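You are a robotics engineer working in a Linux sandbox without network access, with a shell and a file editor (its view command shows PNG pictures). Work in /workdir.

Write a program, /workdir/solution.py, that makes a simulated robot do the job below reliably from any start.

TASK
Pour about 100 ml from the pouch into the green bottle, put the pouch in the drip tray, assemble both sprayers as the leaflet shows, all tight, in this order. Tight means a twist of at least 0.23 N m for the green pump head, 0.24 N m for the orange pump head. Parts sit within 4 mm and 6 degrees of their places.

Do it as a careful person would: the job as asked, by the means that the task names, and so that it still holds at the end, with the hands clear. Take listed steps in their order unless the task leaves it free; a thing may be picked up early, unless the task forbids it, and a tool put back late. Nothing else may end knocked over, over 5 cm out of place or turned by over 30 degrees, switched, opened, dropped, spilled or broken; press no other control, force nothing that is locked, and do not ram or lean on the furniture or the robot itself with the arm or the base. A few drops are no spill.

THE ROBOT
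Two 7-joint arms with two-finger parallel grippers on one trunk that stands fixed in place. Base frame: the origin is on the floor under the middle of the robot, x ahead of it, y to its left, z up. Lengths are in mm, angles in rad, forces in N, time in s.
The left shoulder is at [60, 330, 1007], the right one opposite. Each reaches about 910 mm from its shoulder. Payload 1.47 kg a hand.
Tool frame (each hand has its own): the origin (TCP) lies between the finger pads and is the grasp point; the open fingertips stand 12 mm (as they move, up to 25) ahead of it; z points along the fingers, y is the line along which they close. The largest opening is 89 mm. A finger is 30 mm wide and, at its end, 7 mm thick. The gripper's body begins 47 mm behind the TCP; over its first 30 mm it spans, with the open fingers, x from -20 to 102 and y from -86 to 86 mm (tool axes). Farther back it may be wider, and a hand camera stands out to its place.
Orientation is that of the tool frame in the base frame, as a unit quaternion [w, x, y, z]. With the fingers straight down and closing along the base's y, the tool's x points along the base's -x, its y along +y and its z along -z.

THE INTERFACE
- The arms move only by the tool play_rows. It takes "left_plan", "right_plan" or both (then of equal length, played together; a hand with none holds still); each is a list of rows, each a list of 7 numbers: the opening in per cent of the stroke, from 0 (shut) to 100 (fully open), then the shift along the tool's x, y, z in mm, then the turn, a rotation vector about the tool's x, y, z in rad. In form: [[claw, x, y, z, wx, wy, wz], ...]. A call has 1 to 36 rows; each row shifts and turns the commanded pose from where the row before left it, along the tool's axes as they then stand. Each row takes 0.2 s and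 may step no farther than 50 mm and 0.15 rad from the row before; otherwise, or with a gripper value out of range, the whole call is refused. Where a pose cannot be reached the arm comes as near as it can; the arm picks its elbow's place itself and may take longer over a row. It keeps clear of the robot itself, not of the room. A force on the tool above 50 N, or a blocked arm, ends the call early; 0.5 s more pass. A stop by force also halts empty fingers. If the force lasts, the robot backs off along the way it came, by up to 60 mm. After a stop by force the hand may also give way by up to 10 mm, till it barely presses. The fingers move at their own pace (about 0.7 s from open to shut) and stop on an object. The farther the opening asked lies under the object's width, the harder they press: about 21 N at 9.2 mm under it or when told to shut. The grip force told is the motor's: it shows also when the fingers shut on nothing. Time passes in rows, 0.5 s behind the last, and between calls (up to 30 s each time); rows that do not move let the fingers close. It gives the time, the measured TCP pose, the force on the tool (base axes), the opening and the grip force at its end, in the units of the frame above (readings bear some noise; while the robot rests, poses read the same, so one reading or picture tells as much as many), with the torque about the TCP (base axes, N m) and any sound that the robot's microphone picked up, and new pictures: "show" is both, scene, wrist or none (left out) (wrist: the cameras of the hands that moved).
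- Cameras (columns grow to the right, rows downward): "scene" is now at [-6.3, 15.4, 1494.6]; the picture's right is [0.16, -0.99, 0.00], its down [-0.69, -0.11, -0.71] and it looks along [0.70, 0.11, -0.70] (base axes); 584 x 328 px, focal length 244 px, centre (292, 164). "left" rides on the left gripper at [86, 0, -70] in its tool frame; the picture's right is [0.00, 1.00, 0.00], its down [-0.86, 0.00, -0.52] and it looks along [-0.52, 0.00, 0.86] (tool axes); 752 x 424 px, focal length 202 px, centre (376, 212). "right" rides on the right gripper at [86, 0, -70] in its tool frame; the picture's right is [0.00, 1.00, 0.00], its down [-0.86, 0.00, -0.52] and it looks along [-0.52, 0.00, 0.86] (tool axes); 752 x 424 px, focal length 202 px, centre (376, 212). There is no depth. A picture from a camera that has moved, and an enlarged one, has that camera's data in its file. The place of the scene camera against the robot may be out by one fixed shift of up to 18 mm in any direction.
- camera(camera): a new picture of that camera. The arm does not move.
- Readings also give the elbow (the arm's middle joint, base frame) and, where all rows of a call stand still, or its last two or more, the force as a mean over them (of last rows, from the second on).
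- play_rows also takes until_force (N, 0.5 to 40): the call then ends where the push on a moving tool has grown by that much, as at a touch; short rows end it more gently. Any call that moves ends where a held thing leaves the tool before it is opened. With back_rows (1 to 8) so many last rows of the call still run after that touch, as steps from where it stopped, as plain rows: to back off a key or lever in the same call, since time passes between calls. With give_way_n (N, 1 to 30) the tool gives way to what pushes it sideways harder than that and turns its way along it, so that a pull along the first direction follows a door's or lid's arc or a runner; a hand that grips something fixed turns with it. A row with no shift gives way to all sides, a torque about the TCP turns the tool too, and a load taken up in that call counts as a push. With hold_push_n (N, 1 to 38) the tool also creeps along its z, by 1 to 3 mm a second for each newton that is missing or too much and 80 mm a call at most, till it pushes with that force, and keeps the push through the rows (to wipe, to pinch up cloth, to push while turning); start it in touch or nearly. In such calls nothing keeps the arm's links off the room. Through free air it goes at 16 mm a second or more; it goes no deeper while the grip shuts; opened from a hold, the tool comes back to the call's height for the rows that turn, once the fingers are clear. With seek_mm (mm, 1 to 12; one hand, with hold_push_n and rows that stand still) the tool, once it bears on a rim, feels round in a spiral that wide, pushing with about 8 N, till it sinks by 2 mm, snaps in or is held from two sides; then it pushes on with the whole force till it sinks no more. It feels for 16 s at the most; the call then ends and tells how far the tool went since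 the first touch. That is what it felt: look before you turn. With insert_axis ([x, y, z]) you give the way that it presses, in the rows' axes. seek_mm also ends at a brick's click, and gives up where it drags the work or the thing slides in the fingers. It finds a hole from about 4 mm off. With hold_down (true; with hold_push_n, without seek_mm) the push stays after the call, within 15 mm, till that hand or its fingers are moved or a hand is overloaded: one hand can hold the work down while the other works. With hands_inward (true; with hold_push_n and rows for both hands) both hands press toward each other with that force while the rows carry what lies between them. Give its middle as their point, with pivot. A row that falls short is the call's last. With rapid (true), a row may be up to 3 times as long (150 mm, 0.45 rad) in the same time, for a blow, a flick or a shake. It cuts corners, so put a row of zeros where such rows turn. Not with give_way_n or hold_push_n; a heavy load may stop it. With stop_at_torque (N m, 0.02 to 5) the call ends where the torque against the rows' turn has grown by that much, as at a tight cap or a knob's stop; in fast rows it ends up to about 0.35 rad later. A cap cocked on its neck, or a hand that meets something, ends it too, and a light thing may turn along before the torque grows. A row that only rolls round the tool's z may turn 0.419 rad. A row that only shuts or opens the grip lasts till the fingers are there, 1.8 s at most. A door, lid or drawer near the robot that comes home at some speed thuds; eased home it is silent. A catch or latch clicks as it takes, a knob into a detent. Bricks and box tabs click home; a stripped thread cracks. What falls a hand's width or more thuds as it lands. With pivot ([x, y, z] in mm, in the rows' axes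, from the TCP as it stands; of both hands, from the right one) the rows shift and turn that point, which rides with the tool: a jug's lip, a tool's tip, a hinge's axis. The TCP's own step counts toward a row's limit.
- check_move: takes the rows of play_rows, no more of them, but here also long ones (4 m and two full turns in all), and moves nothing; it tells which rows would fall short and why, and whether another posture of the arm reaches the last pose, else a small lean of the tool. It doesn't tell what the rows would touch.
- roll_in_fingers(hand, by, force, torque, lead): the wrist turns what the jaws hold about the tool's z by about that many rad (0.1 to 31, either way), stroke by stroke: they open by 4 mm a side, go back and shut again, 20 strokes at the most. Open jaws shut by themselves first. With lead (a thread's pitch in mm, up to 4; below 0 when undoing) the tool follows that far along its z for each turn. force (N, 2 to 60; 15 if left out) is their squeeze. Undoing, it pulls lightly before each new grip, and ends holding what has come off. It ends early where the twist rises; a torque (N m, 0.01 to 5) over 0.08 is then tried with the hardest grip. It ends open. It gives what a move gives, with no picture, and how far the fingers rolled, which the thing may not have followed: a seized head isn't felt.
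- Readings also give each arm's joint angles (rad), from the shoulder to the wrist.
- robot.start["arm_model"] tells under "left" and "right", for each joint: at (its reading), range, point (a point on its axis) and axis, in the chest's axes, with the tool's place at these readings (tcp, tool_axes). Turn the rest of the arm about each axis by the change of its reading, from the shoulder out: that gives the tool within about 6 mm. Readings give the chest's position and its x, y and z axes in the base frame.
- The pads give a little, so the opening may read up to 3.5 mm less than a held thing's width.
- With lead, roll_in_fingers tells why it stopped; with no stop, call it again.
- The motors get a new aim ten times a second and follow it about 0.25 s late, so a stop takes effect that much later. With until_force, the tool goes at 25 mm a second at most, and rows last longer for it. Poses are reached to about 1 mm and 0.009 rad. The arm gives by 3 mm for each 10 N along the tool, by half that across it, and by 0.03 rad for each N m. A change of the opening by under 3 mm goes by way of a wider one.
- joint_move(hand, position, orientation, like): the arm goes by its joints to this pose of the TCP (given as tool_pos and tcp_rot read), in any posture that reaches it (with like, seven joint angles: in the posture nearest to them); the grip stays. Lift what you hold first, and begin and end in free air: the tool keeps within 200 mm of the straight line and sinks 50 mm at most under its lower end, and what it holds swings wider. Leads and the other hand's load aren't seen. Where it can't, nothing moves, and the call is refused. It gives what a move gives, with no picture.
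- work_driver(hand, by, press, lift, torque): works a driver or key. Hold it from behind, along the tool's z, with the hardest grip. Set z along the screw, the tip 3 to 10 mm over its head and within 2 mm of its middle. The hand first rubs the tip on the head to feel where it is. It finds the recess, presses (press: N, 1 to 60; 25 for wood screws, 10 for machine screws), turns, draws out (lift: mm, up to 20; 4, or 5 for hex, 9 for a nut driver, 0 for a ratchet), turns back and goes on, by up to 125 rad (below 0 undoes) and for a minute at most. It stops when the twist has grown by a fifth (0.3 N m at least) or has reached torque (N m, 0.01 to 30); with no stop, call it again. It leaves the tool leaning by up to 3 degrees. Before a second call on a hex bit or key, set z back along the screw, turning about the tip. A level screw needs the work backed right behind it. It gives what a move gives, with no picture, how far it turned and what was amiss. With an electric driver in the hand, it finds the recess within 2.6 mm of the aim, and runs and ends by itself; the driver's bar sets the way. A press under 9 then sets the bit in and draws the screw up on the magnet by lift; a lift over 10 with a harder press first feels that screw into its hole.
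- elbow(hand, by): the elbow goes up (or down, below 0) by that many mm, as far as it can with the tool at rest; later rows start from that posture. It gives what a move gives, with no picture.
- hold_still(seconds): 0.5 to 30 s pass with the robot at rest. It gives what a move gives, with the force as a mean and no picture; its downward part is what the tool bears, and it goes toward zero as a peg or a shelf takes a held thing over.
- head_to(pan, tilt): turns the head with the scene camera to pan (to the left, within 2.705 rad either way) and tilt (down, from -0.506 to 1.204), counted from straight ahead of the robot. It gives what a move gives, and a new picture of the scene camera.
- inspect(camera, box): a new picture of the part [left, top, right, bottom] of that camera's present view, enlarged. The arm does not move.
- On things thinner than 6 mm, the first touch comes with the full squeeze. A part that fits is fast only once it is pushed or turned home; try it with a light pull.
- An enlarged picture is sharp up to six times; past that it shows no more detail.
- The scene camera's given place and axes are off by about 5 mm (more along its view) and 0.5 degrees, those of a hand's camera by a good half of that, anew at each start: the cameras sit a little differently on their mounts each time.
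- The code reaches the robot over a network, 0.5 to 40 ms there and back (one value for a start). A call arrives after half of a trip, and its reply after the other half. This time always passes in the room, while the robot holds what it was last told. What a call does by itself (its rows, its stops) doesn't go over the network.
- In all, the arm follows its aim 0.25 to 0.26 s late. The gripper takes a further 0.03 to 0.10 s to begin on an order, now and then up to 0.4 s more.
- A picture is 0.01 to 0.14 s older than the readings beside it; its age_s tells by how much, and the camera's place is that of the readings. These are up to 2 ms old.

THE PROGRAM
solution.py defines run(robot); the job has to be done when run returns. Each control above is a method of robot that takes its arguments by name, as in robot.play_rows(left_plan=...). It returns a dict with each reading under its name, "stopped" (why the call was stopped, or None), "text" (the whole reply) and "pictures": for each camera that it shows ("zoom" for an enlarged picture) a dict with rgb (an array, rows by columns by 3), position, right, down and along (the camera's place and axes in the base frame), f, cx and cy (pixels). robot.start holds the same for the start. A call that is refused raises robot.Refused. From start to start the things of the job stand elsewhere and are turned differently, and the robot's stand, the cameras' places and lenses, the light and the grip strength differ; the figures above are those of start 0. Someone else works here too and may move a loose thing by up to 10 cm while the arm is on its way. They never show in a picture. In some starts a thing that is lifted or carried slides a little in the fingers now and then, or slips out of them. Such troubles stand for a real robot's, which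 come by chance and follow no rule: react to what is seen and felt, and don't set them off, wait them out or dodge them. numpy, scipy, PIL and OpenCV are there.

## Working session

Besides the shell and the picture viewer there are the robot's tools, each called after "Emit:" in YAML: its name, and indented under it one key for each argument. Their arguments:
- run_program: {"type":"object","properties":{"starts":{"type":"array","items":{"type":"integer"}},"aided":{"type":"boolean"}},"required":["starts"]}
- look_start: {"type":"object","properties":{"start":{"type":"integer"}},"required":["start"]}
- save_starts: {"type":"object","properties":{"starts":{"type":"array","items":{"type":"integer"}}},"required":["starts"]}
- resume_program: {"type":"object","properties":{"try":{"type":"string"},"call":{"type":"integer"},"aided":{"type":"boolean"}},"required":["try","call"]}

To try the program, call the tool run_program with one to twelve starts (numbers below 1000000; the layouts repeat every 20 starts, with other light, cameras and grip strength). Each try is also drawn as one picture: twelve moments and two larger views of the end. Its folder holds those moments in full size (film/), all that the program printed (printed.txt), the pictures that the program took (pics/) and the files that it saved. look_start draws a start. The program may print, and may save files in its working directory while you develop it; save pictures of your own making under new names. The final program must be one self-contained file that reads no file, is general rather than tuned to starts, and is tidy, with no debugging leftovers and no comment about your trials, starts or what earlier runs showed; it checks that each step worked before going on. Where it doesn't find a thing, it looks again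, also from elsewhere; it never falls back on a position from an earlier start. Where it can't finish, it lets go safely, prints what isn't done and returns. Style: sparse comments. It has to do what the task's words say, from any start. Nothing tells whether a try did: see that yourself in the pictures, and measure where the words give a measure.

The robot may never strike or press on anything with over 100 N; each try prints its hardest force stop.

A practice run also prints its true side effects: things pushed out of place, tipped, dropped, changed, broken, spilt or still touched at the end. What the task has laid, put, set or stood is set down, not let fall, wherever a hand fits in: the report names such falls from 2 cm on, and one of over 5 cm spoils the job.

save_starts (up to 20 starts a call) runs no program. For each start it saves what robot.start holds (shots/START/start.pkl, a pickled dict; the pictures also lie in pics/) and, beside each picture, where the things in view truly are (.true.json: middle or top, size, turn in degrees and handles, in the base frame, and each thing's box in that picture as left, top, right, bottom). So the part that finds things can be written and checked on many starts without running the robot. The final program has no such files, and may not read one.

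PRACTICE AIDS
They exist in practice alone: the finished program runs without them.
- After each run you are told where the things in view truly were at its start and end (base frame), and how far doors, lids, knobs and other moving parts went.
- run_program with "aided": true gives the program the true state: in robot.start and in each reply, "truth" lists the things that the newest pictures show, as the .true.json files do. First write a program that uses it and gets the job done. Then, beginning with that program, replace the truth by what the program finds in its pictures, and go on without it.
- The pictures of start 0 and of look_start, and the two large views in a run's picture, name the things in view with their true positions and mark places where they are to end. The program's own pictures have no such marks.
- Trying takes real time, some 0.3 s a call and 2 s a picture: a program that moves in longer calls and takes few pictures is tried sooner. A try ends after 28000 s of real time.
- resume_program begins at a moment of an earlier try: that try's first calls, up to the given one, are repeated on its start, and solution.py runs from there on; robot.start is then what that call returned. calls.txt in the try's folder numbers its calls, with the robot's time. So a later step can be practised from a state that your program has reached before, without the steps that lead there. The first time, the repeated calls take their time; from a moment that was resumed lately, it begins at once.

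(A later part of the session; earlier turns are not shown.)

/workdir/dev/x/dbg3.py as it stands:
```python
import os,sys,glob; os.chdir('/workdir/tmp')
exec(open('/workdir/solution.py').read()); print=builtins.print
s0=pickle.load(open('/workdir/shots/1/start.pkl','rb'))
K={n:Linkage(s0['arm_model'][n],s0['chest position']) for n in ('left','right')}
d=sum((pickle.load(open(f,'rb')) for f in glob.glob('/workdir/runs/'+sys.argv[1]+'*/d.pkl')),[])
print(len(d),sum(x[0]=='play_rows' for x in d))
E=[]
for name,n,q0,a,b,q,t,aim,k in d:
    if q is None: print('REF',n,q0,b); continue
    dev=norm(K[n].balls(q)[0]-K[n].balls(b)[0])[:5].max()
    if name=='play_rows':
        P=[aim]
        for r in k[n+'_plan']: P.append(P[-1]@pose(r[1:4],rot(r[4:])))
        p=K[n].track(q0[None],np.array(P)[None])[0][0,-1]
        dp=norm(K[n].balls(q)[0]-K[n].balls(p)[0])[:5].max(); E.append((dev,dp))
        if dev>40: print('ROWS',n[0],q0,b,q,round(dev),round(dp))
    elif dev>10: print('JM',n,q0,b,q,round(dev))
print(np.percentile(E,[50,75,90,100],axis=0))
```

```bash
cd /workdir; python3 dev/x/dbg3.py 019; cat runs/019*/log.txt | grep -v 'w88.. $' | cut -c1-300 | sort | uniq -c
```

```text
293 116
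ROWS l [ 1.14  0.23 -1.28  2.03  2.16 -0.38 -1.84] [ 1.33  0.18 -1.29  2.46  1.38 -1.01 -0.73] [ 1.44  1.05 -1.69  2.34  2.28 -0.21 -1.26] 109 2
ROWS l [ 1.44  1.05 -1.69  2.34  2.28 -0.21 -1.26] [-1.2   0.24  0.39  1.86 -2.19 -1.23  0.6 ] [ 0.49  1.45 -2.18  2.28  2.01  2.64 -2.53] 197 16
ROWS l [-0.53 -0.74  0.7   2.72 -2.79 -0.08 -1.08] [ 0.92  0.34 -0.52  2.57  0.92 -0.67 -0.7 ] [ 1.76 -0.78 -1.54  2.51 -2.21  0.94  1.33] 176 3
ROWS l [ 1.76 -0.78 -1.54  2.51 -2.21  0.94  1.33] [ 0.92  0.34 -0.52  2.57  0.92 -0.67 -0.7 ] [ 1.72 -0.75 -1.52  2.55 -2.18  1.06  1.47] 168 1
ROWS l [ 1.72 -0.75 -1.52  2.55 -2.18  1.06  1.47] [ 1.2   0.9  -0.87  2.38  1.9  -0.86 -0.36] [ 1.85 -0.54 -1.56  2.66 -1.86  1.92  2.47] 216 2
ROWS l [ 0.53 -0.47 -0.43  2.79 -2.95  0.5   2.29] [ 0.7   0.2  -0.81  2.69  0.06 -0.97  0.56] [ 1.26 -0.93 -1.38  2.55 -2.65  0.78  2.34] 140 2
ROWS l [ 1.26 -0.93 -1.38  2.55 -2.65  0.78  2.34] [ 0.42  1.02 -0.75  2.    0.93 -1.33  0.36] [ 1.83 -0.73 -2.    2.33 -2.98  1.79  2.53] 158 12
ROWS l [-0.67 -0.03  0.18  2.35  1.01  0.47 -0.84] [ 0.04 -0.29 -0.03  2.57  0.84 -0.56  0.24] [-1.11 -0.55  0.88  2.27  2.58  0.04 -1.28] 145 30
ROWS l [-1.11 -0.55  0.88  2.27  2.58  0.04 -1.28] [-0.23  0.08  0.36  2.78  1.03 -1.21  0.12] [-1.48 -1.26  1.47  2.58  2.7   0.08 -1.  ] 172 7
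ROWS r [ 0.4  -0.25 -0.64  2.11  0.01  0.68 -0.66] [ 1.26 -0.2  -1.25  2.36  0.04 -0.04 -1.33] [ 1.09 -0.13 -1.01  2.32  0.66 -0.01 -1.84] 52 2
ROWS r [ 0.33  0.42 -0.57  2.56 -0.94 -1.31 -0.47] [-1.23  0.95  0.69  2.47 -1.82 -1.15  0.97] [-0.79  0.75  0.31  2.49 -1.64 -1.49  0.9 ] 40 46
ROWS r [-0.58  0.36  0.43  1.87 -0.32 -0.31 -1.31] [-0.64  1.23  0.49  1.15 -2.02 -1.48 -0.24] [-1.46  1.91  1.59  1.93 -0.34  0.89 -2.57] 216 43
ROWS r [ 0.66  0.46 -0.19  2.47  0.56 -1.15  0.18] [-0.69  0.94  0.68  2.29 -0.27 -1.55 -1.45] [ 0.5   0.94 -0.67  2.27  0.12 -1.61 -0.42] 90 3
REF right [ 0.88  0.09 -0.75  2.63 -1.98  1.06 -2.2 ] [ 0.9   0.56 -0.65  2.44 -2.67  1.73 -2.3 ]
ROWS r [-1.63  0.72  1.1   2.13 -2.13 -0.88  0.42] [ 1.68  0.54 -0.92  2.64  0.54 -1.32  0.36] [-0.02  0.55  0.92  2.54  0.42 -1.65 -0.41] 67 7
REF left [ 1.6   0.03 -1.27  2.47 -0.26  1.02  1.65] [ 0.57  0.78 -0.36  1.88 -1.23  2.32  2.05]
ROWS l [ 1.6   0.03 -1.27  2.47 -0.26  1.02  1.65] [ 0.57  0.78 -0.36  1.88 -1.23  2.32  2.05] [ 1.2   1.28 -1.14  1.96 -0.82  1.74  1.74] 92 2
ROWS l [ 0.1   0.13 -0.37  2.07  0.48  0.8  -1.81] [-1.35  0.24  0.52  2.19 -1.36 -1.04  0.48] [-2.18  1.13  1.86  2.52  0.16 -0.13 -1.44] 159 13
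ROWS l [ 0.34  0.61 -0.2   1.84  1.92 -1.04 -0.93] [-1.04  0.5   0.19  1.69 -1.99 -1.03 -0.48] [-0.26  0.64 -0.83  1.72 -1.57 -1.42 -0.6 ] 44 8
ROWS l [-0.26  0.64 -0.83  1.72 -1.57 -1.42 -0.6 ] [ 0.54  0.81 -1.28  1.85 -1.22 -0.45  0.57] [ 0.48  0.65 -1.1   1.94 -0.95 -0.32  0.16] 41 3
REF left [ 1.35  1.   -1.75  1.98 -0.85  0.5   1.72] [ 1.42  1.55 -1.58  1.77 -0.48  1.17  2.9 ]
ROWS l [ 0.46  0.29 -0.08  2.33  0.17  0.17  1.14] [ 0.49  0.46 -0.26  2.62  1.46 -1.27 -0.12] [ 1.41  1.   -1.1   2.6   1.86 -0.56 -0.23] 84 78
ROWS l [ 0.7   0.19 -0.67  1.82  0.64  0.3   0.71] [ 0.94  0.28 -0.53  2.02  1.72 -0.76  0.3 ] [ 1.71  1.14 -1.66  2.29  1.2   0.24  1.33] 88 4
ROWS l [ 1.71  1.14 -1.66  2.29  1.2   0.24  1.33] [ 1.02  0.72 -0.41  2.25  2.03 -1.34  0.73] [ 2.2   1.78 -1.37  2.64  0.47  0.82  2.4 ] 140 33
ROWS l [-1.24  0.24  0.49  2.44 -1.19 -0.7   1.15] [ 1.35  0.84 -1.21  2.32  1.87 -0.79  0.  ] [ 0.07  0.36  0.19  2.33  1.42 -1.51  0.07] 84 2
ROWS l [ 0.28  0.17  0.29  2.39  1.09 -1.15 -0.84] [ 1.41  0.44 -1.19  2.19  1.86 -1.13 -0.85] [ 0.2   0.18  0.15  2.21  1.61 -1.5  -0.77] 44 1
ROWS r [ 0.28 -0.29 -0.35  2.39  1.13  0.61 -1.82] [ 0.84 -0.07 -0.64  2.52 -0.72 -0.89  0.36] [ 1.94 -0.91 -1.19  2.6   0.35 -0.68 -1.13] 121 3
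ROWS r [ 1.94 -0.91 -1.19  2.6   0.35 -0.68 -1.13] [ 0.21  0.45  0.02  2.25 -0.14 -1.39 -0.97] [ 2.53 -0.73 -2.09  2.27 -0.21 -1.31 -1.55] 52 5
ROWS r [ 2.53 -0.73 -2.09  2.27 -0.21 -1.31 -1.55] [-1.06  0.72  0.67  1.7  -1.97 -0.91  0.97] [ 2.22 -0.65 -2.4   1.74 -1.99 -0.79  0.76] 115 1
[[ 11.96   2.45]
 [ 33.22   4.6 ]
 [118.21  11.22]
 [216.32  89.63]]
      1 #1 t=3.5 joint l p[ 434.1  534.8 1158.8] F[-0.4 -0.3  0.4] T[0.01 0.01 0.02] w88.7 oF[ 0.3  0.1 -0.8] oT[-0.01  0.03  0.01] 
      1 #1 t=3.6 joint l p[ 433.6  533.7 1158.6] F[-0.4  0.1 -0.8] T[0.02 0.   0.  ] w88.9 oF[0.6 0.8 0. ] oT[-0.03  0.01 -0.02] 
      1 #10 t=26.9 play_ l p[ 476.9  184.6 1064.3] F[ 0.3 -0.4  0. ] T[-0.03 -0.02 -0.02] w88.9 oF[0.2 0.1 0.3] oT[-0.02  0.02 -0.02] 
      1 #10 t=28.3 play_ l p[ 637.9   59.4 1131.1] F[-0.4 -1.1 -0.1] T[-0.02  0.    0.09] w88.7 oF[ 0.3 -0.3 -0.4] oT[0.02 0.01 0.  ] 
      1 #100 t=249.3 play_ r p[589.3 -68.9 937.7] F[-0.5  0.2 -0.3] T[ 0.   -0.02  0.03] w88.6 oF[ 0.3 -0.1 -0.3] oT[-0.03  0.01  0.02] 
      1 #100 t=269.4 joint r p[ 524.7 -187.7 1074.1] F[0.3 0.  0.5] T[ 0.01 -0.02  0.02] w88.8 oF[-0.4  0.4 -0.3] oT[-0.03 -0.01 -0.01] 
      1 #101 t=252.9 joint r p[ 499.5 -171.7 1088.1] F[-0.8 -0.2 -0.2] T[ 0.01  0.01 -0.01] w88.6 oF[ 0.  -0.2  0.8] oT[ 0.01 -0.01  0.01] 
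      1 #101 t=271.0 joint r p[ 512.9 -278.8  989.5] F[ 0.6  0.4 -0.1] T[-0.02 -0.02 -0.03] w88.8 oF[ 0.7 -0.3 -0.6] oT[0.02 0.   0.02] 
      1 #102 t=254.6 joint r p[ 439.  -144.8 1005. ] F[-0.6  0.3 -0.5] T[-0.02 -0.01  0.02] w88.6 oF[ 0.1 -0.6 -0.6] oT[-0.01 -0.02 -0.01] 
      1 #102 t=272.5 joint r p[ 478.9 -366.4 1047. ] F[-0.4  0.   0.8] T[ 0.01 -0.04  0.02] w88.8 oF[-0.2  0.7  0.1] oT[-0.01  0.01  0.  ] 
      1 #103 t=256.4 joint r p[ 583.5 -108.4  969.5] F[ 0.4 -0.1  0.1] T[ 0.03 -0.01 -0.04] w88.6 oF[ 0.8 -0.2  0.2] oT[ 0.01 -0.05  0.01] 
      1 #103 t=274.0 joint r p[ 634.9 -489.8 1084.7] F[ 0.1 -0.1 -0.1] T[ 0.    0.02 -0.02] w88.8 oF[-0.1  0.8 -0.2] oT[ 0.06 -0.04  0.02] 
      1 #104 t=258.3 joint r p[ 403.6 -238.3  808.6] F[ 0.5 -0.5  0.2] T[ 0.01  0.02 -0.02] w88.6 oF[0.4 0.7 0. ] oT[-0.01  0.03  0.  ] 
      1 #104 t=275.7 play_ r p[ 775.  -425.  1117.6] F[0.8 0.6 0.3] T[-0.03  0.02  0.02] w88.8 oF[0.5 0.7 0. ] oT[ 0.   -0.02  0.  ] 
      1 #105 t=260.0 joint r p[ 465.  -280.4  864.6] F[ 0.2  0.1 -0.4] T[0.01 0.03 0.02] w88.6 oF[ 0.1  0.5 -0.1] oT[ 0.03 -0.03  0.  ] 
      1 #105 t=279.4 play_ r p[ 613.5 -297.4  959. ] F[-0.1  0.1  0.3] T[-0.01  0.02 -0.03] w88.8 oF[ 0.9 -0.4 -0.2] oT[-0.01  0.02  0.01] 
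      1 #106 t=261.9 joint r p[ 577.5 -284.2  942.1] F[ 0.2 -0.1 -0.2] T[ 0.   -0.01 -0.01] w88.6 oF[-0.8  0.   0.1] oT[ 0.02  0.   -0.05] 
      1 #106 t=281.2 joint r p[ 461.5 -189.9  912.8] F[ 0.6 -0.7  0. ] T[0.03 0.01 0.  ] w88.8 oF[-0.1 -0.3  0. ] oT[ 0.   -0.01 -0.02] 
      1 #107 t=264.7 joint r p[ 257.9 -399.6  876.3] F[0.1 0.  0. ] T[0.   0.03 0.03] w88.6 oF[0.4 0.1 0.7] oT[-0.02 -0.01  0.01] 
      1 #107 t=282.9 joint r p[ 421.  -280.   841.7] F[0.2 0.3 0.6] T[-0.04  0.04  0.  ] w88.8 oF[-0.6  0.1  0. ] oT[-0.02 -0.02 -0.01] 
      1 #108 t=266.2 joint r p[ 258.2 -285.8  827.2] F[-0.4  0.1  0.4] T[-0.02  0.    0.02] w88.6 oF[0.4 0.2 1.1] oT[-0.02 -0.02  0.  ] 
      1 #108 t=284.6 joint r p[ 427.6 -298.2 1146.9] F[0.1 0.6 0.6] T[-0.01 -0.02  0.  ] w88.8 oF[-0.6  0.8  1.1] oT[-0.02 -0.02 -0.01] 
      1 #109 t=267.7 joint r p[ 364.6 -193.8  924.7] F[ 0.9 -0.1  0.5] T[ 0.    0.03 -0.02] w88.6 oF[ 0.  -0.3  0.7] oT[-0.04  0.02  0.03] 
      1 #109 t=287.3 joint r p[ 598.4 -187.5 1053.6] F[ 0.2  0.1 -0.1] T[-0.02 -0.01  0.  ] w88.8 oF[-0.2  0.5  0.3] oT[-0.02 -0.03  0.  ] 
      1 #11 t=29.2 joint l p[421.8 345.5 911.3] F[ 0.1 -0.5  0. ] T[-0.02  0.01  0.03] w88.9 oF[-0.3 -0.3 -0.4] oT[0.   0.01 0.03] 
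      1 #11 t=30.7 joint l p[467.3  47.9 846.4] F[-0.7 -0.1 -0.5] T[-0.04  0.01  0.03] w88.7 oF[-0.8 -0.6 -0.8] oT[-0.02  0.02 -0.01] 
      1 #110 t=271.0 play_ r p[ 432.9 -379.6 1086.8] F[-0.3  0.5 -0.1] T[-0.02  0.   -0.01] w88.6 oF[-0.6 -0.8  0.4] oT[0.03 0.02 0.03] 
      1 #110 t=289.6 play_ r p[541.9 -66.1 985.4] F[ 0.1  0.9 -0.4] T[ 0.02 -0.03  0.03] w88.8 oF[0.3 0.4 0.2] oT[-0.01  0.    0.04] 
      1 #111 t=273.3 joint r p[ 440.5  -61.5 1026.1] F[ 0.6 -0.1  0. ] T[-0.04  0.    0.  ] w88.6 oF[-0.1 -0.1  0.4] oT[ 0.   -0.01  0.02] 
      1 #111 t=293.0 play_ r p[ 606.2 -203.5  955. ] F[-0.6 -0.1  0.5] T[ 0.01 -0.01 -0.02] w88.8 oF[ 0.4 -0.3 -0.5] oT[-0.02  0.02 -0.01] 
      1 #112 t=275.6 joint r p[461.1 -98.4 932.6] F[-0.2  0.8  1. ] T[ 0.02 -0.01  0.01] w88.6 oF[-0.6 -1.  -0.5] oT[0.   0.04 0.02] 
      1 #112 t=295.7 play_ r p[ 644.6 -361.7  953. ] F[-0.1 -0.6 -0.7] T[ 0.03 -0.02  0.02] w88.8 oF[-0.2 -1.1  0.2] oT[ 0.01 -0.01  0.05] 
      1 #113 t=278.1 joint r p[ 453.8 -258.6 1103.3] F[-0.6 -0.5  0.2] T[ 0.02  0.01 -0.01] w88.6 oF[ 0.  -0.1 -0.5] oT[-0.01 -0.01  0.01] 
      1 #113 t=301.1 play_ r p[ 233.7 -458.6 1627. ] F[0.9 1.1 0.1] T[ 0.01 -0.04  0.01] w88.8 oF[-0.4 -0.3  0.5] oT[-0.03 -0.03 -0.01] 
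      1 #114 t=280.6 play_ r p[ 634.4 -146.9 1064. ] F[-0.2  0.7 -0.4] T[0.03 0.01 0.01] w88.6 oF[-0.4  1.6 -0.8] oT[ 0.   -0.02  0.  ] 
      1 #114 t=305.8 play_ r p[ 652.  -331.5 1138.8] F[-0.6  0.5 -0.4] T[-0.02  0.   -0.02] w88.8 oF[-0.1  0.1 -0.4] oT[-0.03 -0.05  0.01] 
      1 #115 t=281.9 play_ r p[ 561.4 -211.6 1015.4] F[0.7 0.2 0.2] T[-0.03  0.    0.05] w88.6 oF[-0.1 -0.3 -0.1] oT[0.03 0.01 0.01] 
      1 #115 t=308.0 joint r p[ 512.2 -442.4  891.3] F[ 0.  -0.4  0.3] T[ 0.05 -0.01  0.03] w88.8 oF[-0.4 -0.3  0.9] oT[ 0.02 -0.01  0.02] 
      1 #116 t=285.2 play_ r p[ 492.6 -387.3 1107.5] F[0.3 0.3 0. ] T[ 0.03  0.   -0.02] w88.6 oF[0.9 0.  0.5] oT[-0.03  0.03 -0.01] 
      1 #116 t=310.9 play_ r p[ 635.  -269.1  990.1] F[-0.5  0.6 -0.9] T[ 0.02 -0.04  0.01] w88.8 oF[ 0.4  0.6 -0.3] oT[0.02 0.02 0.02] 
      1 #117 t=290.9 play_ r p[ 598.2 -107.6 1022.3] F[-0.2 -0.3  0.1] T[0.02 0.   0.02] w88.6 oF[ 0.6  0.  -0.4] oT[-0.03  0.04  0.  ] 
      1 #117 t=312.8 joint r p[ 530.6 -340.1  937.6] F[ 0.8  0.5 -0.1] T[ 0.02 -0.01  0.01] w88.8 oF[ 0.5 -0.4  0.7] oT[ 0.02  0.   -0.03] 
      1 #118 t=294.9 play_ r p[ 569.8  -81.1 1129.3] F[0.3 0.5 0.4] T[-0.02 -0.04  0.  ] w88.6 oF[ 0.5 -0.9 -0.1] oT[ 0.02 -0.02 -0.03] 
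      1 #118 t=314.5 joint r p[ 484.6 -269.6  963.2] F[-0.5 -0.7 -0.1] T[-0.01 -0.04  0.  ] w88.8 oF[-0.8  0.4  0.1] oT[-0.02 -0.02  0.  ] 
      1 #119 t=296.7 joint r p[ 617.1 -340.8  950.2] F[ 0.2 -0.2  0.2] T[-0.02  0.02  0.02] w88.6 oF[-0.5 -0.1  0.1] oT[-0.02  0.01  0.03] 
      1 #119 t=315.9 joint r p[ 594.7 -240.5  981.5] F[-0.1  0.4  1.3] T[-0.01  0.01  0.01] w88.8 oF[ 0.4  0.3 -0.6] oT[ 0.03  0.04 -0.03] 
      1 #12 t=31.4 joint l p[ 433.7  534.2 1159.6] F[0.3 0.  0.2] T[-0.02  0.01 -0.03] w88.9 oF[-0.2  0.9  0.8] oT[ 0.   -0.02  0.01] 
      1 #12 t=33.0 joint l p[535.3 173.5 984.3] F[0.1 0.4 0. ] T[ 0.01  0.03 -0.03] w88.7 oF[ 1.  -0.8 -0.5] oT[-0.02  0.03 -0.02] 
      1 #120 t=298.6 joint r p[ 619.1 -386.9 1060.7] F[-0.5  0.5 -1. ] T[ 0.03 -0.05  0.02] w88.6 oF[-0.2 -0.1 -0.2] oT[ 0.01  0.01 -0.04] 
      1 #120 t=317.8 play_ r p[ 639.4 -217.6 1018.8] F[-0.6 -0.5 -0.1] T[-0.02  0.    0.02] w88.8 oF[ 0.3 -0.9 -0.4] oT[ 0.03 -0.01  0.01] 
      1 #121 t=300.8 joint r p[ 545.7 -351.1 1106.8] F[ 0.7 -0.6 -0.3] T[ 0.   -0.02 -0.01] w88.6 oF[ 0.6 -0.6  0. ] oT[0.01 0.03 0.  ] 
      1 #121 t=321.3 play_ r p[ 532.2 -245.1 1088.4] F[ 0.4 -0.4  0.7] T[0.01 0.03 0.01] w88.8 oF[0.3 0.1 0.8] oT[-0.03 -0.01 -0.02] 
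      1 #122 t=302.1 joint r p[ 609.5 -330.5 1026.8] F[ 0.8 -1.2  0.8] T[0.03 0.02 0.02] w88.6 oF[ 1.2  0.5 -0.9] oT[0.   0.01 0.  ] 
      1 #122 t=323.7 joint r p[ 729.7 -490.7 1067.5] F[ 0.1  0.1 -0.6] T[0.01 0.02 0.01] w88.8 oF[ 0.2 -0.6  0.2] oT[-0.04 -0.02 -0.03] 
      1 #123 t=303.2 play_ r p[ 638.8 -288.8  976.9] F[-0.3 -0.3  0.4] T[0.   0.01 0.  ] w88.6 oF[ 0.  -0.1 -0.2] oT[-0.01 -0.01  0.  ] 
      1 #123 t=326.1 joint r p[ 663.8 -404.7 1005.5] F[ 0.1 -0.4  1.2] T[ 0.   -0.02 -0.02] w88.8 oF[ 1.  -0.6 -0.9] oT[ 0.   -0.01 -0.02] 
      1 #124 t=304.9 play_ r p[ 582.4 -133.5  956.1] F[-0.2  0.4  0.7] T[-0.02 -0.02 -0.06] w88.6 oF[-0.3  0.4  0.5] oT[0.01 0.02 0.02] 
      1 #124 t=327.6 joint r p[ 575.7 -213.3 1105.6] F[-0.6  0.2  0.6] T[-0.02 -0.03  0.01] w88.8 oF[-0.7 -0.3 -0.6] oT[-0.01  0.   -0.03] 
      1 #125 t=307.0 play_ r p[ 465.9 -298.1  877.5] F[-0.3 -0.5 -0.7] T[ 0.    0.02 -0.02] w88.6 oF[ 0.7  0.1 -0.2] oT[0.01 0.01 0.02] 
      1 #125 t=329.8 joint r p[ 516.3 -360.6 1120.5] F[0.4 0.  0.2] T[ 0.04  0.   -0.03] w88.8 oF[-0.4 -0.4  0.5] oT[0.03 0.   0.  ] 
      1 #126 t=308.9 joint r p[ 460.  -304.1  843.4] F[0.4 0.1 0.9] T[-0.03 -0.03  0.01] w88.6 oF[0.  0.2 0.3] oT[ 0.   -0.05  0.01] 
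      1 #126 t=333.2 joint r p[ 485.8 -170.6 1040.4] F[-0.5  0.1 -0.2] T[-0.04  0.    0.  ] w88.8 oF[0.7 0.7 0. ] oT[ 0.03  0.04 -0.01] 
      1 #127 t=310.9 joint r p[ 486.  -385.1 1049.6] F[ 0.1 -0.4  0. ] T[0.04 0.02 0.  ] w88.6 oF[ 0.9  0.2 -0.2] oT[0.   0.01 0.  ] 
      1 #127 t=335.2 joint r p[ 447.9 -144.4  919.6] F[0.  0.  0.9] T[-0.01 -0.01  0.03] w88.8 oF[ 0.5  0.3 -0.2] oT[ 0.   -0.01  0.03] 
      1 #128 t=313.7 joint r p[ 355.1 -499.4  912. ] F[ 0.  -0.1  0.1] T[ 0.01 -0.01  0.  ] w88.6 oF[-0.3  0.1 -0.4] oT[ 0.01 -0.02  0.02] 
      1 #128 t=337.5 joint r p[ 464.9  -53.7 1088.6] F[-1.1  1.4 -0.9] T[ 0.01 -0.02 -0.03] w88.8 oF[ 0.3  0.1 -0.1] oT[ 0.02 -0.02  0.  ] 
      1 #129 t=316.6 joint r p[ 463.2 -241.1 1046.7] F[-0.3 -0.9 -0.3] T[0.02 0.02 0.04] w88.6 oF[-1.1  0.4 -0.4] oT[ 0.   -0.02 -0.01] 
      1 #129 t=339.7 joint r p[ 535.4 -119.6  927.8] F[ 0.2 -1.1  1. ] T[-0.01  0.   -0.01] w88.8 oF[ 0.1  0.  -0.5] oT[0.   0.01 0.02] 
      1 #13 t=33.3 joint l p[ 583.6  194.2 1074.3] F[-0.8  0.2 -0.5] T[-0.01  0.    0.01] w88.9 oF[ 0.  -0.6 -0.1] oT[0.01 0.   0.01] 
      1 #13 t=35.7 joint l p[404.6 421.3 852.3] F[-0.3  0.8 -0.4] T[ 0.01 -0.01  0.03] w88.7 oF[0.6 0.4 0.4] oT[0.   0.03 0.02] 
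      1 #130 t=320.1 play_ r p[ 604.4 -264.5 1140. ] F[ 0.2 -0.9  0.5] T[ 0.04 -0.01  0.01] w88.6 oF[-0.7 -1.  -0.5] oT[ 0.03  0.03 -0.02] 
      1 #130 t=341.8 joint r p[ 641.7 -248.2 1067.2] F[-0.7  0.3 -1. ] T[ 0.    0.02 -0.02] w88.8 oF[-0.6 -0.5  0.8] oT[ 0.03  0.01 -0.01] 
      1 #131 t=321.7 play_ r p[ 533.9 -221.8 1026.9] F[ 0.1 -0.5  0.7] T[-0.03 -0.02 -0.02] w88.6 oF[ 0.1  0.6 -0.5] oT[ 0.02 -0.02  0.  ] 
      1 #131 t=345.7 play_ r p[ 536.5 -349.   941.9] F[ 0.1  0.2 -1.1] T[ 0.01 -0.03  0.02] w88.8 oF[ 0.3  0.2 -0.5] oT[0. 0. 0.] 
      1 #132 t=323.6 play_ r p[ 551.2 -343.3 1036.3] F[-0.2  0.7 -0.2] T[ 0.   -0.02  0.03] w88.6 oF[-0.5  0.4  0. ] oT[0.03 0.02 0.02] 
      1 #132 t=347.2 play_ r p[ 477.4 -319.9  996.7] F[ 0.4 -0.2  0.5] T[ 0.   -0.01 -0.02] w88.8 oF[ 0.  -0.2  0.7] oT[ 0.01  0.02 -0.01] 
      1 #133 t=326.0 joint r p[ 623.2 -551.6  835.2] F[-0.1  0.2  1.1] T[-0.03 -0.01  0.02] w88.6 oF[1.  0.8 0.3] oT[-0.01  0.    0.01] 
      1 #133 t=349.8 joint r p[ 451.2 -499.9  800.5] F[ 0.6 -0.1  1.3] T[ 0.05 -0.01 -0.01] w88.8 oF[-0.6  0.   0.6] oT[-0.02 -0.01  0.01] 
      1 #134 t=328.2 joint r p[ 595.8 -416.4  907.7] F[ 0.2  0.3 -0.2] T[0.04 0.01 0.01] w88.6 oF[-0.6  0.4 -0.2] oT[0.03 0.03 0.01] 
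      1 #134 t=352.4 joint r p[ 422.  -189.5 1045.6] F[ 0.3 -0.7  0.3] T[ 0.    0.05 -0.01] w88.8 oF[-0.1 -0.1  1.2] oT[0.01 0.   0.01] 
< truncated lines 116-220 >
...oT[0.03 0.03 0.03] 
      1 #5 t=14.5 joint l p[ 659.4  267.1 1079.6] F[-1.  -0.2  0.1] T[-0.01  0.04  0.01] w88.9 oF[ 0.5  0.7 -0.4] oT[-0.01  0.   -0.02] 
      1 #50 t=130.7 joint l p[ 570.4  272.6 1085.5] F[-0.4  0.7 -0.5] T[ 0.01 -0.03  0.03] w88.7 oF[-0.2  0.1  0.3] oT[-0.01  0.01  0.01] 
      1 #50 t=144.0 joint l p[441.3 292.  964.9] F[ 0.5  0.2 -0.8] T[0.01 0.03 0.02] w88.9 oF[-1.   0.6  0. ] oT[-0.02 -0.01  0.  ] 
      1 #51 t=132.1 joint l p[ 609.8  229.3 1012.6] F[-0.1 -0.4  0.3] T[0.   0.04 0.  ] w88.7 oF[-0.3  0.6  0.7] oT[ 0.04 -0.02  0.02] 
      1 #51 t=145.9 joint l p[295.7 176.4 895.7] F[0.3 1.1 0. ] T[-0.01 -0.03 -0.01] w88.9 oF[ 0.2  0.8 -0.4] oT[-0.02  0.01 -0.01] 
      1 #52 t=133.6 joint l p[ 633.7  201.1 1048.6] F[ 0.3 -0.2  0.3] T[-0.03  0.    0.05] w88.7 oF[-0.1 -0.4  0.1] oT[ 0.    0.   -0.01] 
      1 #52 t=147.7 joint l p[368.   47.5 935.8] F[-0.3  0.3 -0.5] T[ 0.04 -0.03  0.02] w88.9 oF[-1.2  0.   0. ] oT[ 0.03 -0.02  0.02] 
      1 #53 t=135.5 joint l p[ 521.3   73.  1119.5] F[-0.6  0.1  0. ] T[ 0.02 -0.02  0.03] w88.7 oF[-0.7 -1.3 -0.5] oT[0.   0.01 0.  ] 
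      1 #53 t=150.6 joint l p[492.5 389.8 965. ] F[ 0.1 -0.1 -0.4] T[-0.01  0.03 -0.01] w88.9 oF[-0.5 -0.4 -0.3] oT[ 0.02 -0.04  0.01] 
      1 #54 t=137.5 joint l p[ 738.3  368.4 1127.9] F[-0.2 -0.1 -0.9] T[ 0.05 -0.06  0.  ] w88.7 oF[ 0.5 -0.3  0.8] oT[ 0.    0.02 -0.02] 
      1 #54 t=155.7 play_ l p[585.8 258.  993.7] F[-0.5  0.4 -0.5] T[ 0.01  0.   -0.03] w88.9 oF[ 1.  -0.5  0.8] oT[-0.03  0.    0.  ] 
      1 #55 t=140.7 play_ l p[ 617.2  341.2 1046.7] F[-0.4 -0.3  0.4] T[ 0.01 -0.03 -0.03] w88.7 oF[-0.2 -0.2 -0.4] oT[-0.01 -0.06  0.01] 
      1 #55 t=158.0 play_ l p[ 620.2   81.1 1039.6] F[-0.1 -0.7  0.4] T[-0.05  0.02  0.02] w88.9 oF[ 0.7 -0.3 -0.1] oT[-0.02  0.    0.02] 
      1 #56 t=142.6 play_ l p[424.1 298.5 943. ] F[-0.1  1.   0.3] T[-0.02  0.    0.04] w88.7 oF[-0.3 -0.3 -0.4] oT[ 0.03  0.02 -0.01] 
      1 #56 t=160.3 joint l p[ 394.9   -3.3 1075. ] F[-0.7 -0.1 -0.6] T[-0.06  0.03 -0.02] w88.9 oF[ 0.3  0.2 -0.3] oT[-0.02 -0.01 -0.01] 
      1 #57 t=145.1 joint l p[240.4 318.  721.7] F[-0.3 -0.1  0.9] T[ 0.   -0.03  0.01] w88.7 oF[-0.6 -0.3 -0.8] oT[-0.02  0.01  0.02] 
      1 #57 t=162.9 joint l p[251.8 142.8 946.7] F[ 0.2 -0.5  0.7] T[0. 0. 0.] w88.9 oF[ 0.2  0.3 -0.1] oT[-0.01  0.   -0.04] 
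      1 #58 t=148.1 joint l p[356.8 406.2 965.5] F[ 0.7  0.3 -0.1] T[-0.01  0.02  0.02] w88.7 oF[0.7 0.8 0. ] oT[ 0.01 -0.04  0.01] 
      1 #58 t=165.6 joint l p[471.  108.8 961.8] F[ 0.2 -0.4  0.3] T[ 0.03 -0.02 -0.02] w88.9 oF[ 0.6 -0.4  0.6] oT[ 0.   -0.03  0.  ] 
      1 #59 t=150.1 joint l p[ 508.   263.3 1039.6] F[-0.4  0.  -0.2] T[-0.01  0.01 -0.04] w88.7 oF[0.2 0.1 1. ] oT[0.02 0.01 0.01] 
      1 #59 t=167.7 joint l p[534.1 120.7 933.4] F[ 0.5 -0.3 -0.8] T[ 0.03 -0.02  0.  ] w88.9 oF[ 0.6 -0.5  0.3] oT[-0.01  0.    0.02] 
      1 #6 t=15.8 joint l p[ 643.7  332.  1045.4] F[-0.1 -0.3  0.4] T[ 0.03 -0.03  0.02] w88.9 oF[-0.6  0.4  0.4] oT[ 0.01 -0.02  0.02] 
      1 #6 t=17.0 play_ l p[578.  431.  851.4] F[ 0.3  0.1 -0.2] T[ 0.   -0.02 -0.04] w88.7 oF[ 0.7 -0.9 -0.5] oT[0.04 0.   0.03] 
      1 #60 t=153.0 joint l p[382.  321.1 980.3] F[ 0.7 -0.2 -0.1] T[ 0.01 -0.01  0.03] w88.7 oF[-0.6 -0.9  0.2] oT[ 0.02 -0.02  0.01] 
      1 #60 t=170.5 play_ l p[ 551.2  191.2 1130.4] F[ 0.4  1.1 -0.3] T[ 0.   -0.05 -0.06] w88.9 oF[0.  0.4 0.6] oT[-0.01 -0.02 -0.03] 
      1 #61 t=156.0 joint l p[441.7 358.8 968.2] F[0.6 0.2 0.8] T[0.   0.   0.01] w88.7 oF[0.2 0.3 0. ] oT[-0.02  0.03 -0.01] 
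      1 #61 t=173.8 play_ l p[ 466.6  160.9 1009.6] F[ 0.2 -0.5  0.1] T[ 0.    0.01 -0.01] w88.9 oF[0.3 0.  0.4] oT[-0.01 -0.02 -0.03] 
      1 #62 t=157.7 joint l p[540.8 387.9 902.3] F[0.6 0.4 0.4] T[0.   0.   0.01] w88.7 oF[ 0.8 -0.3 -0.9] oT[-0.03  0.02 -0.01] 
      1 #62 t=176.3 joint l p[ 549.5  340.2 1174.2] F[-0.3 -0.2  0.3] T[-0.05 -0.01  0.01] w88.9 oF[0.5 0.  1.3] oT[ 0.    0.   -0.02] 
      1 #63 t=159.0 joint l p[601.7 395.8 961.8] F[-0.6  0.1 -0.9] T[0.01 0.01 0.02] w88.7 oF[ 0.   0.6 -1.2] oT[-0.01  0.   -0.05] 
      1 #63 t=178.7 joint l p[ 539.8  233.2 1123. ] F[ 0.  -0.3  0.3] T[0.   0.01 0.02] w88.9 oF[-0.8 -0.3 -0.1] oT[-0.02 -0.04  0.01] 
      1 #64 t=160.1 play_ l p[ 645.9  381.1 1067.1] F[-0.7  1.3 -0.1] T[-0.02 -0.02 -0.01] w88.7 oF[ 0.4  0.4 -0.7] oT[ 0.02 -0.03 -0.01] 
      1 #64 t=180.4 play_ l p[ 503.8   85.  1056.3] F[0.  0.1 0.3] T[-0.02 -0.02  0.  ] w88.9 oF[0.  0.7 0.3] oT[-0.04  0.01  0.03] 
      1 #65 t=161.4 joint l p[ 638.9  270.  1029.6] F[-0.2 -0.5 -0.2] T[-0.02 -0.02 -0.01] w88.7 oF[-1.1  0.3  0.6] oT[-0.03  0.02  0.01] 
      1 #65 t=183.1 joint l p[ 514.6   25.4 1004.6] F[-0.4 -0.6  0.9] T[-0.02  0.02  0.02] w88.9 oF[ 0.6 -0.4 -0.2] oT[0.02 0.   0.  ] 
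      1 #66 t=163.5 joint l p[464.8 278.7 971.5] F[0.3 0.6 0.3] T[-0.01  0.    0.01] w88.7 oF[0.3 0.4 0.2] oT[-0.01  0.02  0.02] 
      1 #66 t=185.8 joint l p[ 594.5  186.8 1041.2] F[0.2 0.4 0.1] T[-0.02 -0.02 -0.01] w88.9 oF[ 0.2 -0.3  0. ] oT[ 0.02  0.02 -0.04] 
      1 #67 t=165.8 joint l p[421.2 141.4 881.9] F[-0.7 -0.5 -0.5] T[0.   0.03 0.  ] w88.7 oF[-0.3  0.4  0.6] oT[-0.02 -0.01  0.  ] 
      1 #67 t=187.2 joint l p[ 670.2  244.7 1135.6] F[0.9 0.2 0.2] T[ 0.03 -0.03 -0.02] w88.9 oF[ 0.2 -0.9  0.5] oT[ 0.02 -0.01  0.02] 
      1 #68 t=170.4 play_ l p[537.5 249.7 969.9] F[ 0.7 -0.1  0.5] T[0.03 0.02 0.01] w88.7 oF[ 0.4 -0.6 -0.1] oT[0.01 0.01 0.02] 
      1 #68 t=188.6 joint l p[ 721.9  270.1 1113.8] F[ 0.4  0.  -0.1] T[-0.03  0.   -0.04] w88.9 oF[ 0.6 -0.3 -0.3] oT[-0.02  0.01  0.01] 
      1 #69 t=172.2 play_ l p[550.2 151.7 952.7] F[ 0.2  0.4 -0.1] T[-0.01 -0.05  0.  ] w88.7 oF[-0.4 -0.9  0.1] oT[-0.03  0.04 -0.01] 
      1 #69 t=189.9 play_ l p[ 718.6  276.6 1085.6] F[0.7 0.4 0.1] T[0.01 0.   0.  ] w88.9 oF[ 1.  -0.3  0.6] oT[ 0.01 -0.02  0.02] 
      1 #7 t=17.7 joint l p[ 705.   228.3 1028.4] F[-0.6 -0.7  0.4] T[ 0.    0.03 -0.02] w88.9 oF[-0.2  0.8  0.1] oT[ 0.02 -0.01 -0.02] 
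      1 #7 t=19.4 joint l p[374.4 384.9 823.3] F[-1.1 -0.3  0.2] T[ 0.03  0.01 -0.05] w88.7 oF[-0.8 -0.5  0.7] oT[-0.03  0.    0.02] 
      1 #70 t=175.7 play_ l p[ 487.2  177.3 1045.2] F[-0.2 -0.8  0.6] T[ 0.02 -0.03 -0.03] w88.7 oF[-0.7 -0.1 -0.4] oT[-0.01  0.    0.  ] 
      1 #70 t=191.8 play_ l p[ 557.8  259.9 1067.7] F[ 0.7 -1.  -0.7] T[0.02 0.   0.01] w88.9 oF[ 0.  -0.1  0.4] oT[-0.01  0.02 -0.02] 
      1 #71 t=178.8 play_ l p[ 729.3  266.8 1092.1] F[ 0.4  0.  -0.1] T[-0.05  0.03 -0.01] w88.7 oF[ 0.2 -0.1 -1.4] oT[-0.01 -0.02 -0.02] 
      1 #71 t=193.8 play_ l p[639.   93.3 981. ] F[0.5 0.4 0.3] T[-0.02 -0.04  0.  ] w88.9 oF[ 0.2 -0.8 -0.5] oT[0.04 0.   0.01] 
      1 #72 t=181.8 joint l p[ 631.6   64.7 1092.5] F[-0.1 -0.4  0.5] T[-0.01  0.04  0.03] w88.7 oF[0.1 0.3 0.3] oT[-0.01 -0.01  0.02] 
      1 #72 t=197.5 play_ l p[ 585.7  237.3 1128.8] F[ 0.5  0.4 -0.1] T[-0.02  0.02  0.01] w88.9 oF[ 0.4  0.2 -1.3] oT[0.01 0.01 0.01] 
      1 #73 t=184.9 play_ l p[504.9 114.8 948.8] F[-0.4 -0.2 -0.3] T[ 0.03  0.01 -0.01] w88.7 oF[-0.5 -0.1  0.5] oT[0.01 0.02 0.  ] 
      1 #73 t=200.4 joint l p[ 669.2  540.7 1343.8] F[-0.3 -0.4  1.2] T[ 0.01 -0.02  0.01] w88.9 oF[ 1.  -0.3 -0.5] oT[-0.04  0.01  0.  ] 
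      1 #74 t=186.2 play_ l p[ 488.1  161.2 1080.2] F[0.2 0.1 1.2] T[0.03 0.01 0.  ] w88.7 oF[-0.2  0.4 -0.9] oT[0.   0.   0.02] 
      1 #74 t=202.5 joint l p[ 433.8  533.5 1158.7] F[ 0.6 -0.8  0.1] T[0.   0.   0.05] w88.9 oF[ 0.1 -0.3 -0.3] oT[ 0.02  0.   -0.03] 
      1 #75 t=188.7 play_ l p[556.  249.1 971.9] F[-0.2  0.4 -0.7] T[-0.04 -0.06 -0.02] w88.7 oF[0.1 0.3 0. ] oT[-0.02  0.02  0.02] 
      1 #75 t=204.2 joint r p[ 581.  -462.2 1095.8] F[-0.5  0.4  0.3] T[-0.01 -0.02 -0.01] w88.8 oF[-0.5  0.  -0.2] oT[-0.02 -0.02  0.03] 
      1 #76 t=191.6 play_ l p[ 580.2  387.1 1076.4] F[0.1 0.2 0.6] T[ 0.   -0.01  0.  ] w88.7 oF[ 0.2 -0.5 -0.4] oT[-0.02 -0.01  0.02] 
      1 #76 t=206.1 play_ r p[ 640.2 -330.1 1036.2] F[-0.6 -0.2 -0.7] T[-0.02  0.02 -0.02] w88.8 oF[ 0.1  0.2 -0.7] oT[ 0.04 -0.01  0.01] 
      1 #77 t=194.5 play_ l p[ 475.4  211.8 1116.5] F[-0.8  0.  -0.3] T[-0.03  0.    0.03] w88.7 oF[0.1 0.8 0.4] oT[0.01 0.01 0.  ] 
      1 #77 t=210.7 play_ r p[ 637.8 -114.6 1017. ] F[-0.5 -0.2  0.3] T[ 0.03  0.   -0.01] w88.8 oF[0.6 0.2 0.1] oT[-0.03  0.04  0.01] 
      1 #78 t=198.5 play_ l p[ 658.6  533.7 1201. ] F[0.9 0.4 0.5] T[0.01 0.   0.02] w88.7 oF[ 0.3 -1.  -0.4] oT[ 0.01 -0.03  0.01] 
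      1 #78 t=212.4 play_ r p[ 576.2 -278.3 1007.3] F[ 0.9 -0.2  0.1] T[ 0.   -0.03  0.01] w88.8 oF[0.4 0.4 0.5] oT[ 0.01  0.   -0.01] 
      1 #79 t=201.0 joint l p[ 434.2  533.7 1158.8] F[0.4 0.5 1.2] T[ 0.02 -0.02  0.02] w88.7 oF[ 0.7 -0.2  0.3] oT[ 0.    0.01 -0.02] 
      1 #79 t=215.9 play_ r p[521.5  -6.9 810.3] F[-0.4 -0.1 -0.1] T[ 0.01 -0.04  0.01] w88.8 oF[ 0.  -0.4  0.3] oT[ 0.02 -0.02  0.  ] 
      1 #8 t=19.9 play_ l p[ 573.3  127.8 1041.5] F[ 0.7 -1.  -0.2] T[ 0.03 -0.01  0.  ] w88.9 oF[-0.5  0.1  0.3] oT[-0.02 -0.01 -0.01] 
      1 #8 t=23.3 play_ l p[ 460.   231.8 1041.5] F[ 0.5  0.9 -0.6] T[-0.03 -0.01 -0.01] w88.7 oF[-0.2 -0.6  0. ] oT[ 0.02  0.   -0.03] 
      1 #80 t=203.9 joint r p[ 425.1 -276.4 1090. ] F[ 0.2 -0.4 -0.2] T[ 0.01 -0.01 -0.01] w88.6 oF[-0.3  0.4 -0.1] oT[0. 0. 0.] 
      1 #80 t=218.0 joint r p[442.5 -85.1 836.1] F[ 0.4  0.5 -0.3] T[ 0.04 -0.01  0.02] w88.8 oF[-0.3 -0.6 -0.2] oT[-0.02  0.01  0.  ] 
      1 #81 t=205.4 joint r p[ 487.6 -389.   964.7] F[0.6 0.  0.3] T[-0.02  0.03  0.04] w88.6 oF[ 0.3 -0.1 -1. ] oT[ 0.02  0.01 -0.02] 
      1 #81 t=219.8 joint r p[602.5 -78.4 976.1] F[ 0.3 -0.3 -0.1] T[-0.01 -0.02 -0.01] w88.8 oF[ 0.  -0.5  0.3] oT[-0.05 -0.01  0.  ] 
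      1 #82 t=207.7 play_ r p[ 538.8 -445.1  929.4] F[-0.3 -0.5 -0.1] T[-0.01  0.03  0.  ] w88.6 oF[-0.7  0.3  0.2] oT[0.01 0.   0.03] 
      1 #82 t=222.0 joint r p[ 619.8  -63.1 1022.4] F[-0.1 -0.3  0.2] T[ 0.03 -0.02  0.02] w88.8 oF[-0.8 -0.1 -0.5] oT[0.01 0.03 0.01] 
      1 #83 t=211.9 play_ r p[ 518.2 -239.6 1026. ] F[ 0.2 -0.5 -0.5] T[0.   0.02 0.  ] w88.6 oF[ 0.7 -0.6  0.2] oT[-0.01  0.02  0.02] 
      1 #83 t=225.8 joint r p[ 607.9 -221.4 1142. ] F[-1.2  0.3  0.4] T[-0.01  0.02 -0.01] w88.8 oF[-0.6  0.5  0.9] oT[0. 0. 0.] 
      1 #84 t=215.8 play_ r p[ 547.   -82.  1044.3] F[-0.4 -0.7 -0.5] T[ 0.02  0.   -0.03] w88.6 oF[ 0.2  0.3 -0.5] oT[-0.02  0.   -0.01] 
      1 #84 t=227.2 joint r p[ 655.  -152.7 1100.5] F[-0.4  0.4 -0.1] T[-0.03  0.   -0.02] w88.8 oF[ 0.2 -0.8 -0.5] oT[ 0.01 -0.01  0.03] 
      1 #85 t=218.1 joint r p[ 713.4 -261.5 1091.9] F[0.6 0.3 0.6] T[-0.01 -0.02  0.01] w88.6 oF[-0.4 -0.3  0.5] oT[0. 0. 0.] 
      1 #85 t=228.3 play_ r p[ 649.5 -148.3 1047.5] F[-0.6 -1.3  0.3] T[ 0.01 -0.03  0.  ] w88.8 oF[ 0.5  0.3 -0.5] oT[ 0.02  0.01 -0.01] 
      1 #86 t=220.5 joint r p[ 446.2 -389.4 1134.5] F[ 0.  -0.3 -0.3] T[ 0.04  0.02 -0.02] w88.6 oF[-0.2  0.5  0.7] oT[-0.02 -0.03 -0.02] 
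      1 #86 t=230.8 play_ r p[ 485.6 -269.3 1020.1] F[-0.1 -0.7  0.5] T[-0.02  0.04 -0.02] w88.8 oF[ 0.4  0.2 -0.5] oT[-0.01  0.    0.  ] 
      1 #87 t=222.7 joint r p[ 578.8 -313.8  976.7] F[ 0.4 -0.1 -0.1] T[0.   0.03 0.01] w88.6 oF[-0.3 -0.3 -0.2] oT[ 0.   -0.02  0.01] 
      1 #87 t=233.1 joint r p[ 459.5 -183.6 1117. ] F[ 0.   0.1 -0.7] T[-0.01  0.03 -0.02] w88.8 oF[-0.2  0.4  0.4] oT[0.01 0.02 0.02] 
      1 #88 t=225.2 play_ r p[ 490.6  -59.1 1093.1] F[0.1 0.1 0. ] T[-0.02 -0.01  0.03] w88.6 oF[ 0.3 -0.5  0.5] oT[0.01 0.05 0.01] 
      1 #88 t=235.6 play_ r p[ 539.5 -222.9  942.6] F[ 0.1  0.1 -0.4] T[0.02 0.02 0.02] w88.8 oF[-0.4  0.   0.1] oT[ 0.01 -0.03  0.03] 
      1 #89 t=227.0 play_ r p[ 553.4 -239.2 1091.9] F[0.6 0.  0. ] T[ 0.01 -0.02  0.  ] w88.6 oF[-0.1  0.6 -0.2] oT[0.05 0.   0.03] 
      1 #89 t=239.4 play_ r p[ 433.1 -246.3  956.5] F[ 0.  -0.4 -0.1] T[0.03 0.01 0.04] w88.8 oF[0.2 0.1 0.4] oT[0.   0.02 0.  ] 
      1 #9 t=21.4 play_ l p[ 479.5  111.  1084.9] F[-0.1 -0.7 -1. ] T[-0.03 -0.02  0.02] w88.9 oF[-0.4 -1.   0.2] oT[ 0.04 -0.03 -0.01] 
      1 #9 t=25.2 joint l p[499.2 145.8 831.5] F[-0.3  0.3  1. ] T[-0.02  0.02 -0.06] w88.7 oF[-0.2  1.   0.1] oT[-0.01  0.    0.01] 
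      1 #90 t=229.8 joint r p[ 752.8 -308.1 1039.8] F[-0.6  0.5  1. ] T[0.04 0.01 0.  ] w88.6 oF[-0.3 -1.2 -0.3] oT[0.03 0.03 0.  ] 
      1 #90 t=242.8 play_ r p[ 529.8 -319.5 1109.3] F[0.1 0.3 0.5] T[ 0.03  0.01 -0.02] w88.8 oF[-0.8 -0.5 -0.6] oT[-0.01  0.    0.  ] 
      1 #91 t=231.4 joint r p[ 685.3 -150.6  976.2] F[ 0.6 -0.3  0.2] T[0.   0.04 0.01] w88.6 oF[0.5 0.  0.4] oT[-0.03  0.04  0.  ] 
      1 #91 t=246.1 play_ r p[ 425.9 -116.3 1047.2] F[-0.8  1.1 -0.6] T[-0.03  0.01  0.02] w88.8 oF[0.1 0.7 0.7] oT[-0.01 -0.01  0.  ] 
      1 #92 t=232.9 joint r p[ 562.8  -51.1 1092.9] F[ 0.5  0.3 -0.6] T[-0.01 -0.01  0.01] w88.6 oF[-0.1 -0.4  0.9] oT[ 0.02 -0.01 -0.03] 
      1 #92 t=248.4 play_ r p[ 577.1 -204.2 1041.4] F[0.3 0.6 0.3] T[0.02 0.01 0.  ] w88.8 oF[ 0.2 -0.2  0. ] oT[-0.02  0.03 -0.01] 
      1 #93 t=235.3 joint r p[ 429.4 -362.  1149.3] F[ 0.2 -0.2  0.7] T[ 0.   -0.02  0.01] w88.6 oF[0.7 0.3 0.4] oT[0.04 0.01 0.  ] 
      1 #93 t=250.6 joint r p[606.1 -93.4 860.2] F[-0.7  0.5 -0.2] T[-0.04 -0.03 -0.03] w88.8 oF[-0.9  0.  -0.4] oT[-0.04 -0.02  0.01] 
      1 #94 t=236.6 joint r p[ 543.2 -469.4 1169.5] F[ 0.1  0.4 -0.3] T[ 0.03 -0.01 -0.02] w88.6 oF[-0.3 -0.5 -0.2] oT[ 0.02  0.01 -0.03] 
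      1 #94 t=253.5 joint r p[ 514.5  -62.7 1094.8] F[-0.3 -0.4  0.2] T[0.   0.   0.03] w88.8 oF[ 0.   0.6 -0.3] oT[0.04 0.03 0.  ] 
      1 #95 t=238.2 play_ r p[ 634.6 -492.9 1185. ] F[-1.3  0.5 -0.3] T[-0.01 -0.01 -0.03] w88.6 oF[ 0.7 -0.2 -0.7] oT[-0.06 -0.01 -0.02] 
      1 #95 t=255.5 joint r p[521.    9.6 940.4] F[0.3 0.1 0. ] T[-0.04  0.01 -0.02] w88.8 oF[-0.8 -0.4 -0.4] oT[ 0.01 -0.02  0.01] 
      1 #96 t=240.5 play_ r p[ 649.6 -363.4 1104.4] F[-0.1  0.1 -0.5] T[ 0.02 -0.01 -0.03] w88.6 oF[ 0.2  0.3 -0.6] oT[-0.01 -0.05 -0.01] 
      1 #96 t=258.6 play_ r p[ 613.8 -123.3 1124.1] F[-0.6  1.  -0.8] T[ 0.03 -0.04  0.02] w88.8 oF[-0.2 -0.6  0.1] oT[-0.02 -0.02 -0.02] 
      1 #97 t=242.6 joint r p[ 673.3 -227.7 1038.9] F[0.3 1.  0.2] T[-0.02  0.04  0.02] w88.6 oF[ 0.4 -0.3  0. ] oT[ 0.01 -0.02  0.01] 
      1 #97 t=262.8 play_ r p[ 545.5 -327.3  977.7] F[ 0.2 -0.8  0.2] T[0.02 0.   0.02] w88.8 oF[-0.7  0.6  0. ] oT[-0.01 -0.03 -0.01] 
      1 #98 t=244.6 joint r p[ 508.7 -210.1 1084.6] F[-0.3 -0.5  0.8] T[-0.02  0.03 -0.02] w88.6 oF[ 0.7  0.8 -0.6] oT[-0.01 -0.01  0.  ] 
      1 #98 t=266.1 joint r p[ 740.  -506.4 1094.3] F[ 0.5 -0.5  0.6] T[-0.03 -0.01  0.04] w88.8 oF[ 0.7  0.7 -0.3] oT[ 0.03 -0.04  0.  ] 
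      1 #99 t=246.8 joint r p[533.1 -24.6 907. ] F[ 0.6  0.  -0.4] T[0.   0.   0.01] w88.6 oF[-0.8 -0.1  0.7] oT[0.   0.01 0.  ] 
      1 #99 t=267.8 joint r p[ 639.8 -411.6 1002.9] F[-0.6  0.  -0.4] T[0.01 0.03 0.02] w88.8 oF[-0.3 -0.4  0. ] oT[0.   0.01 0.  ] 
      2 fail the left arm has no room or reach
      1 fail the right arm has no room or reach
```

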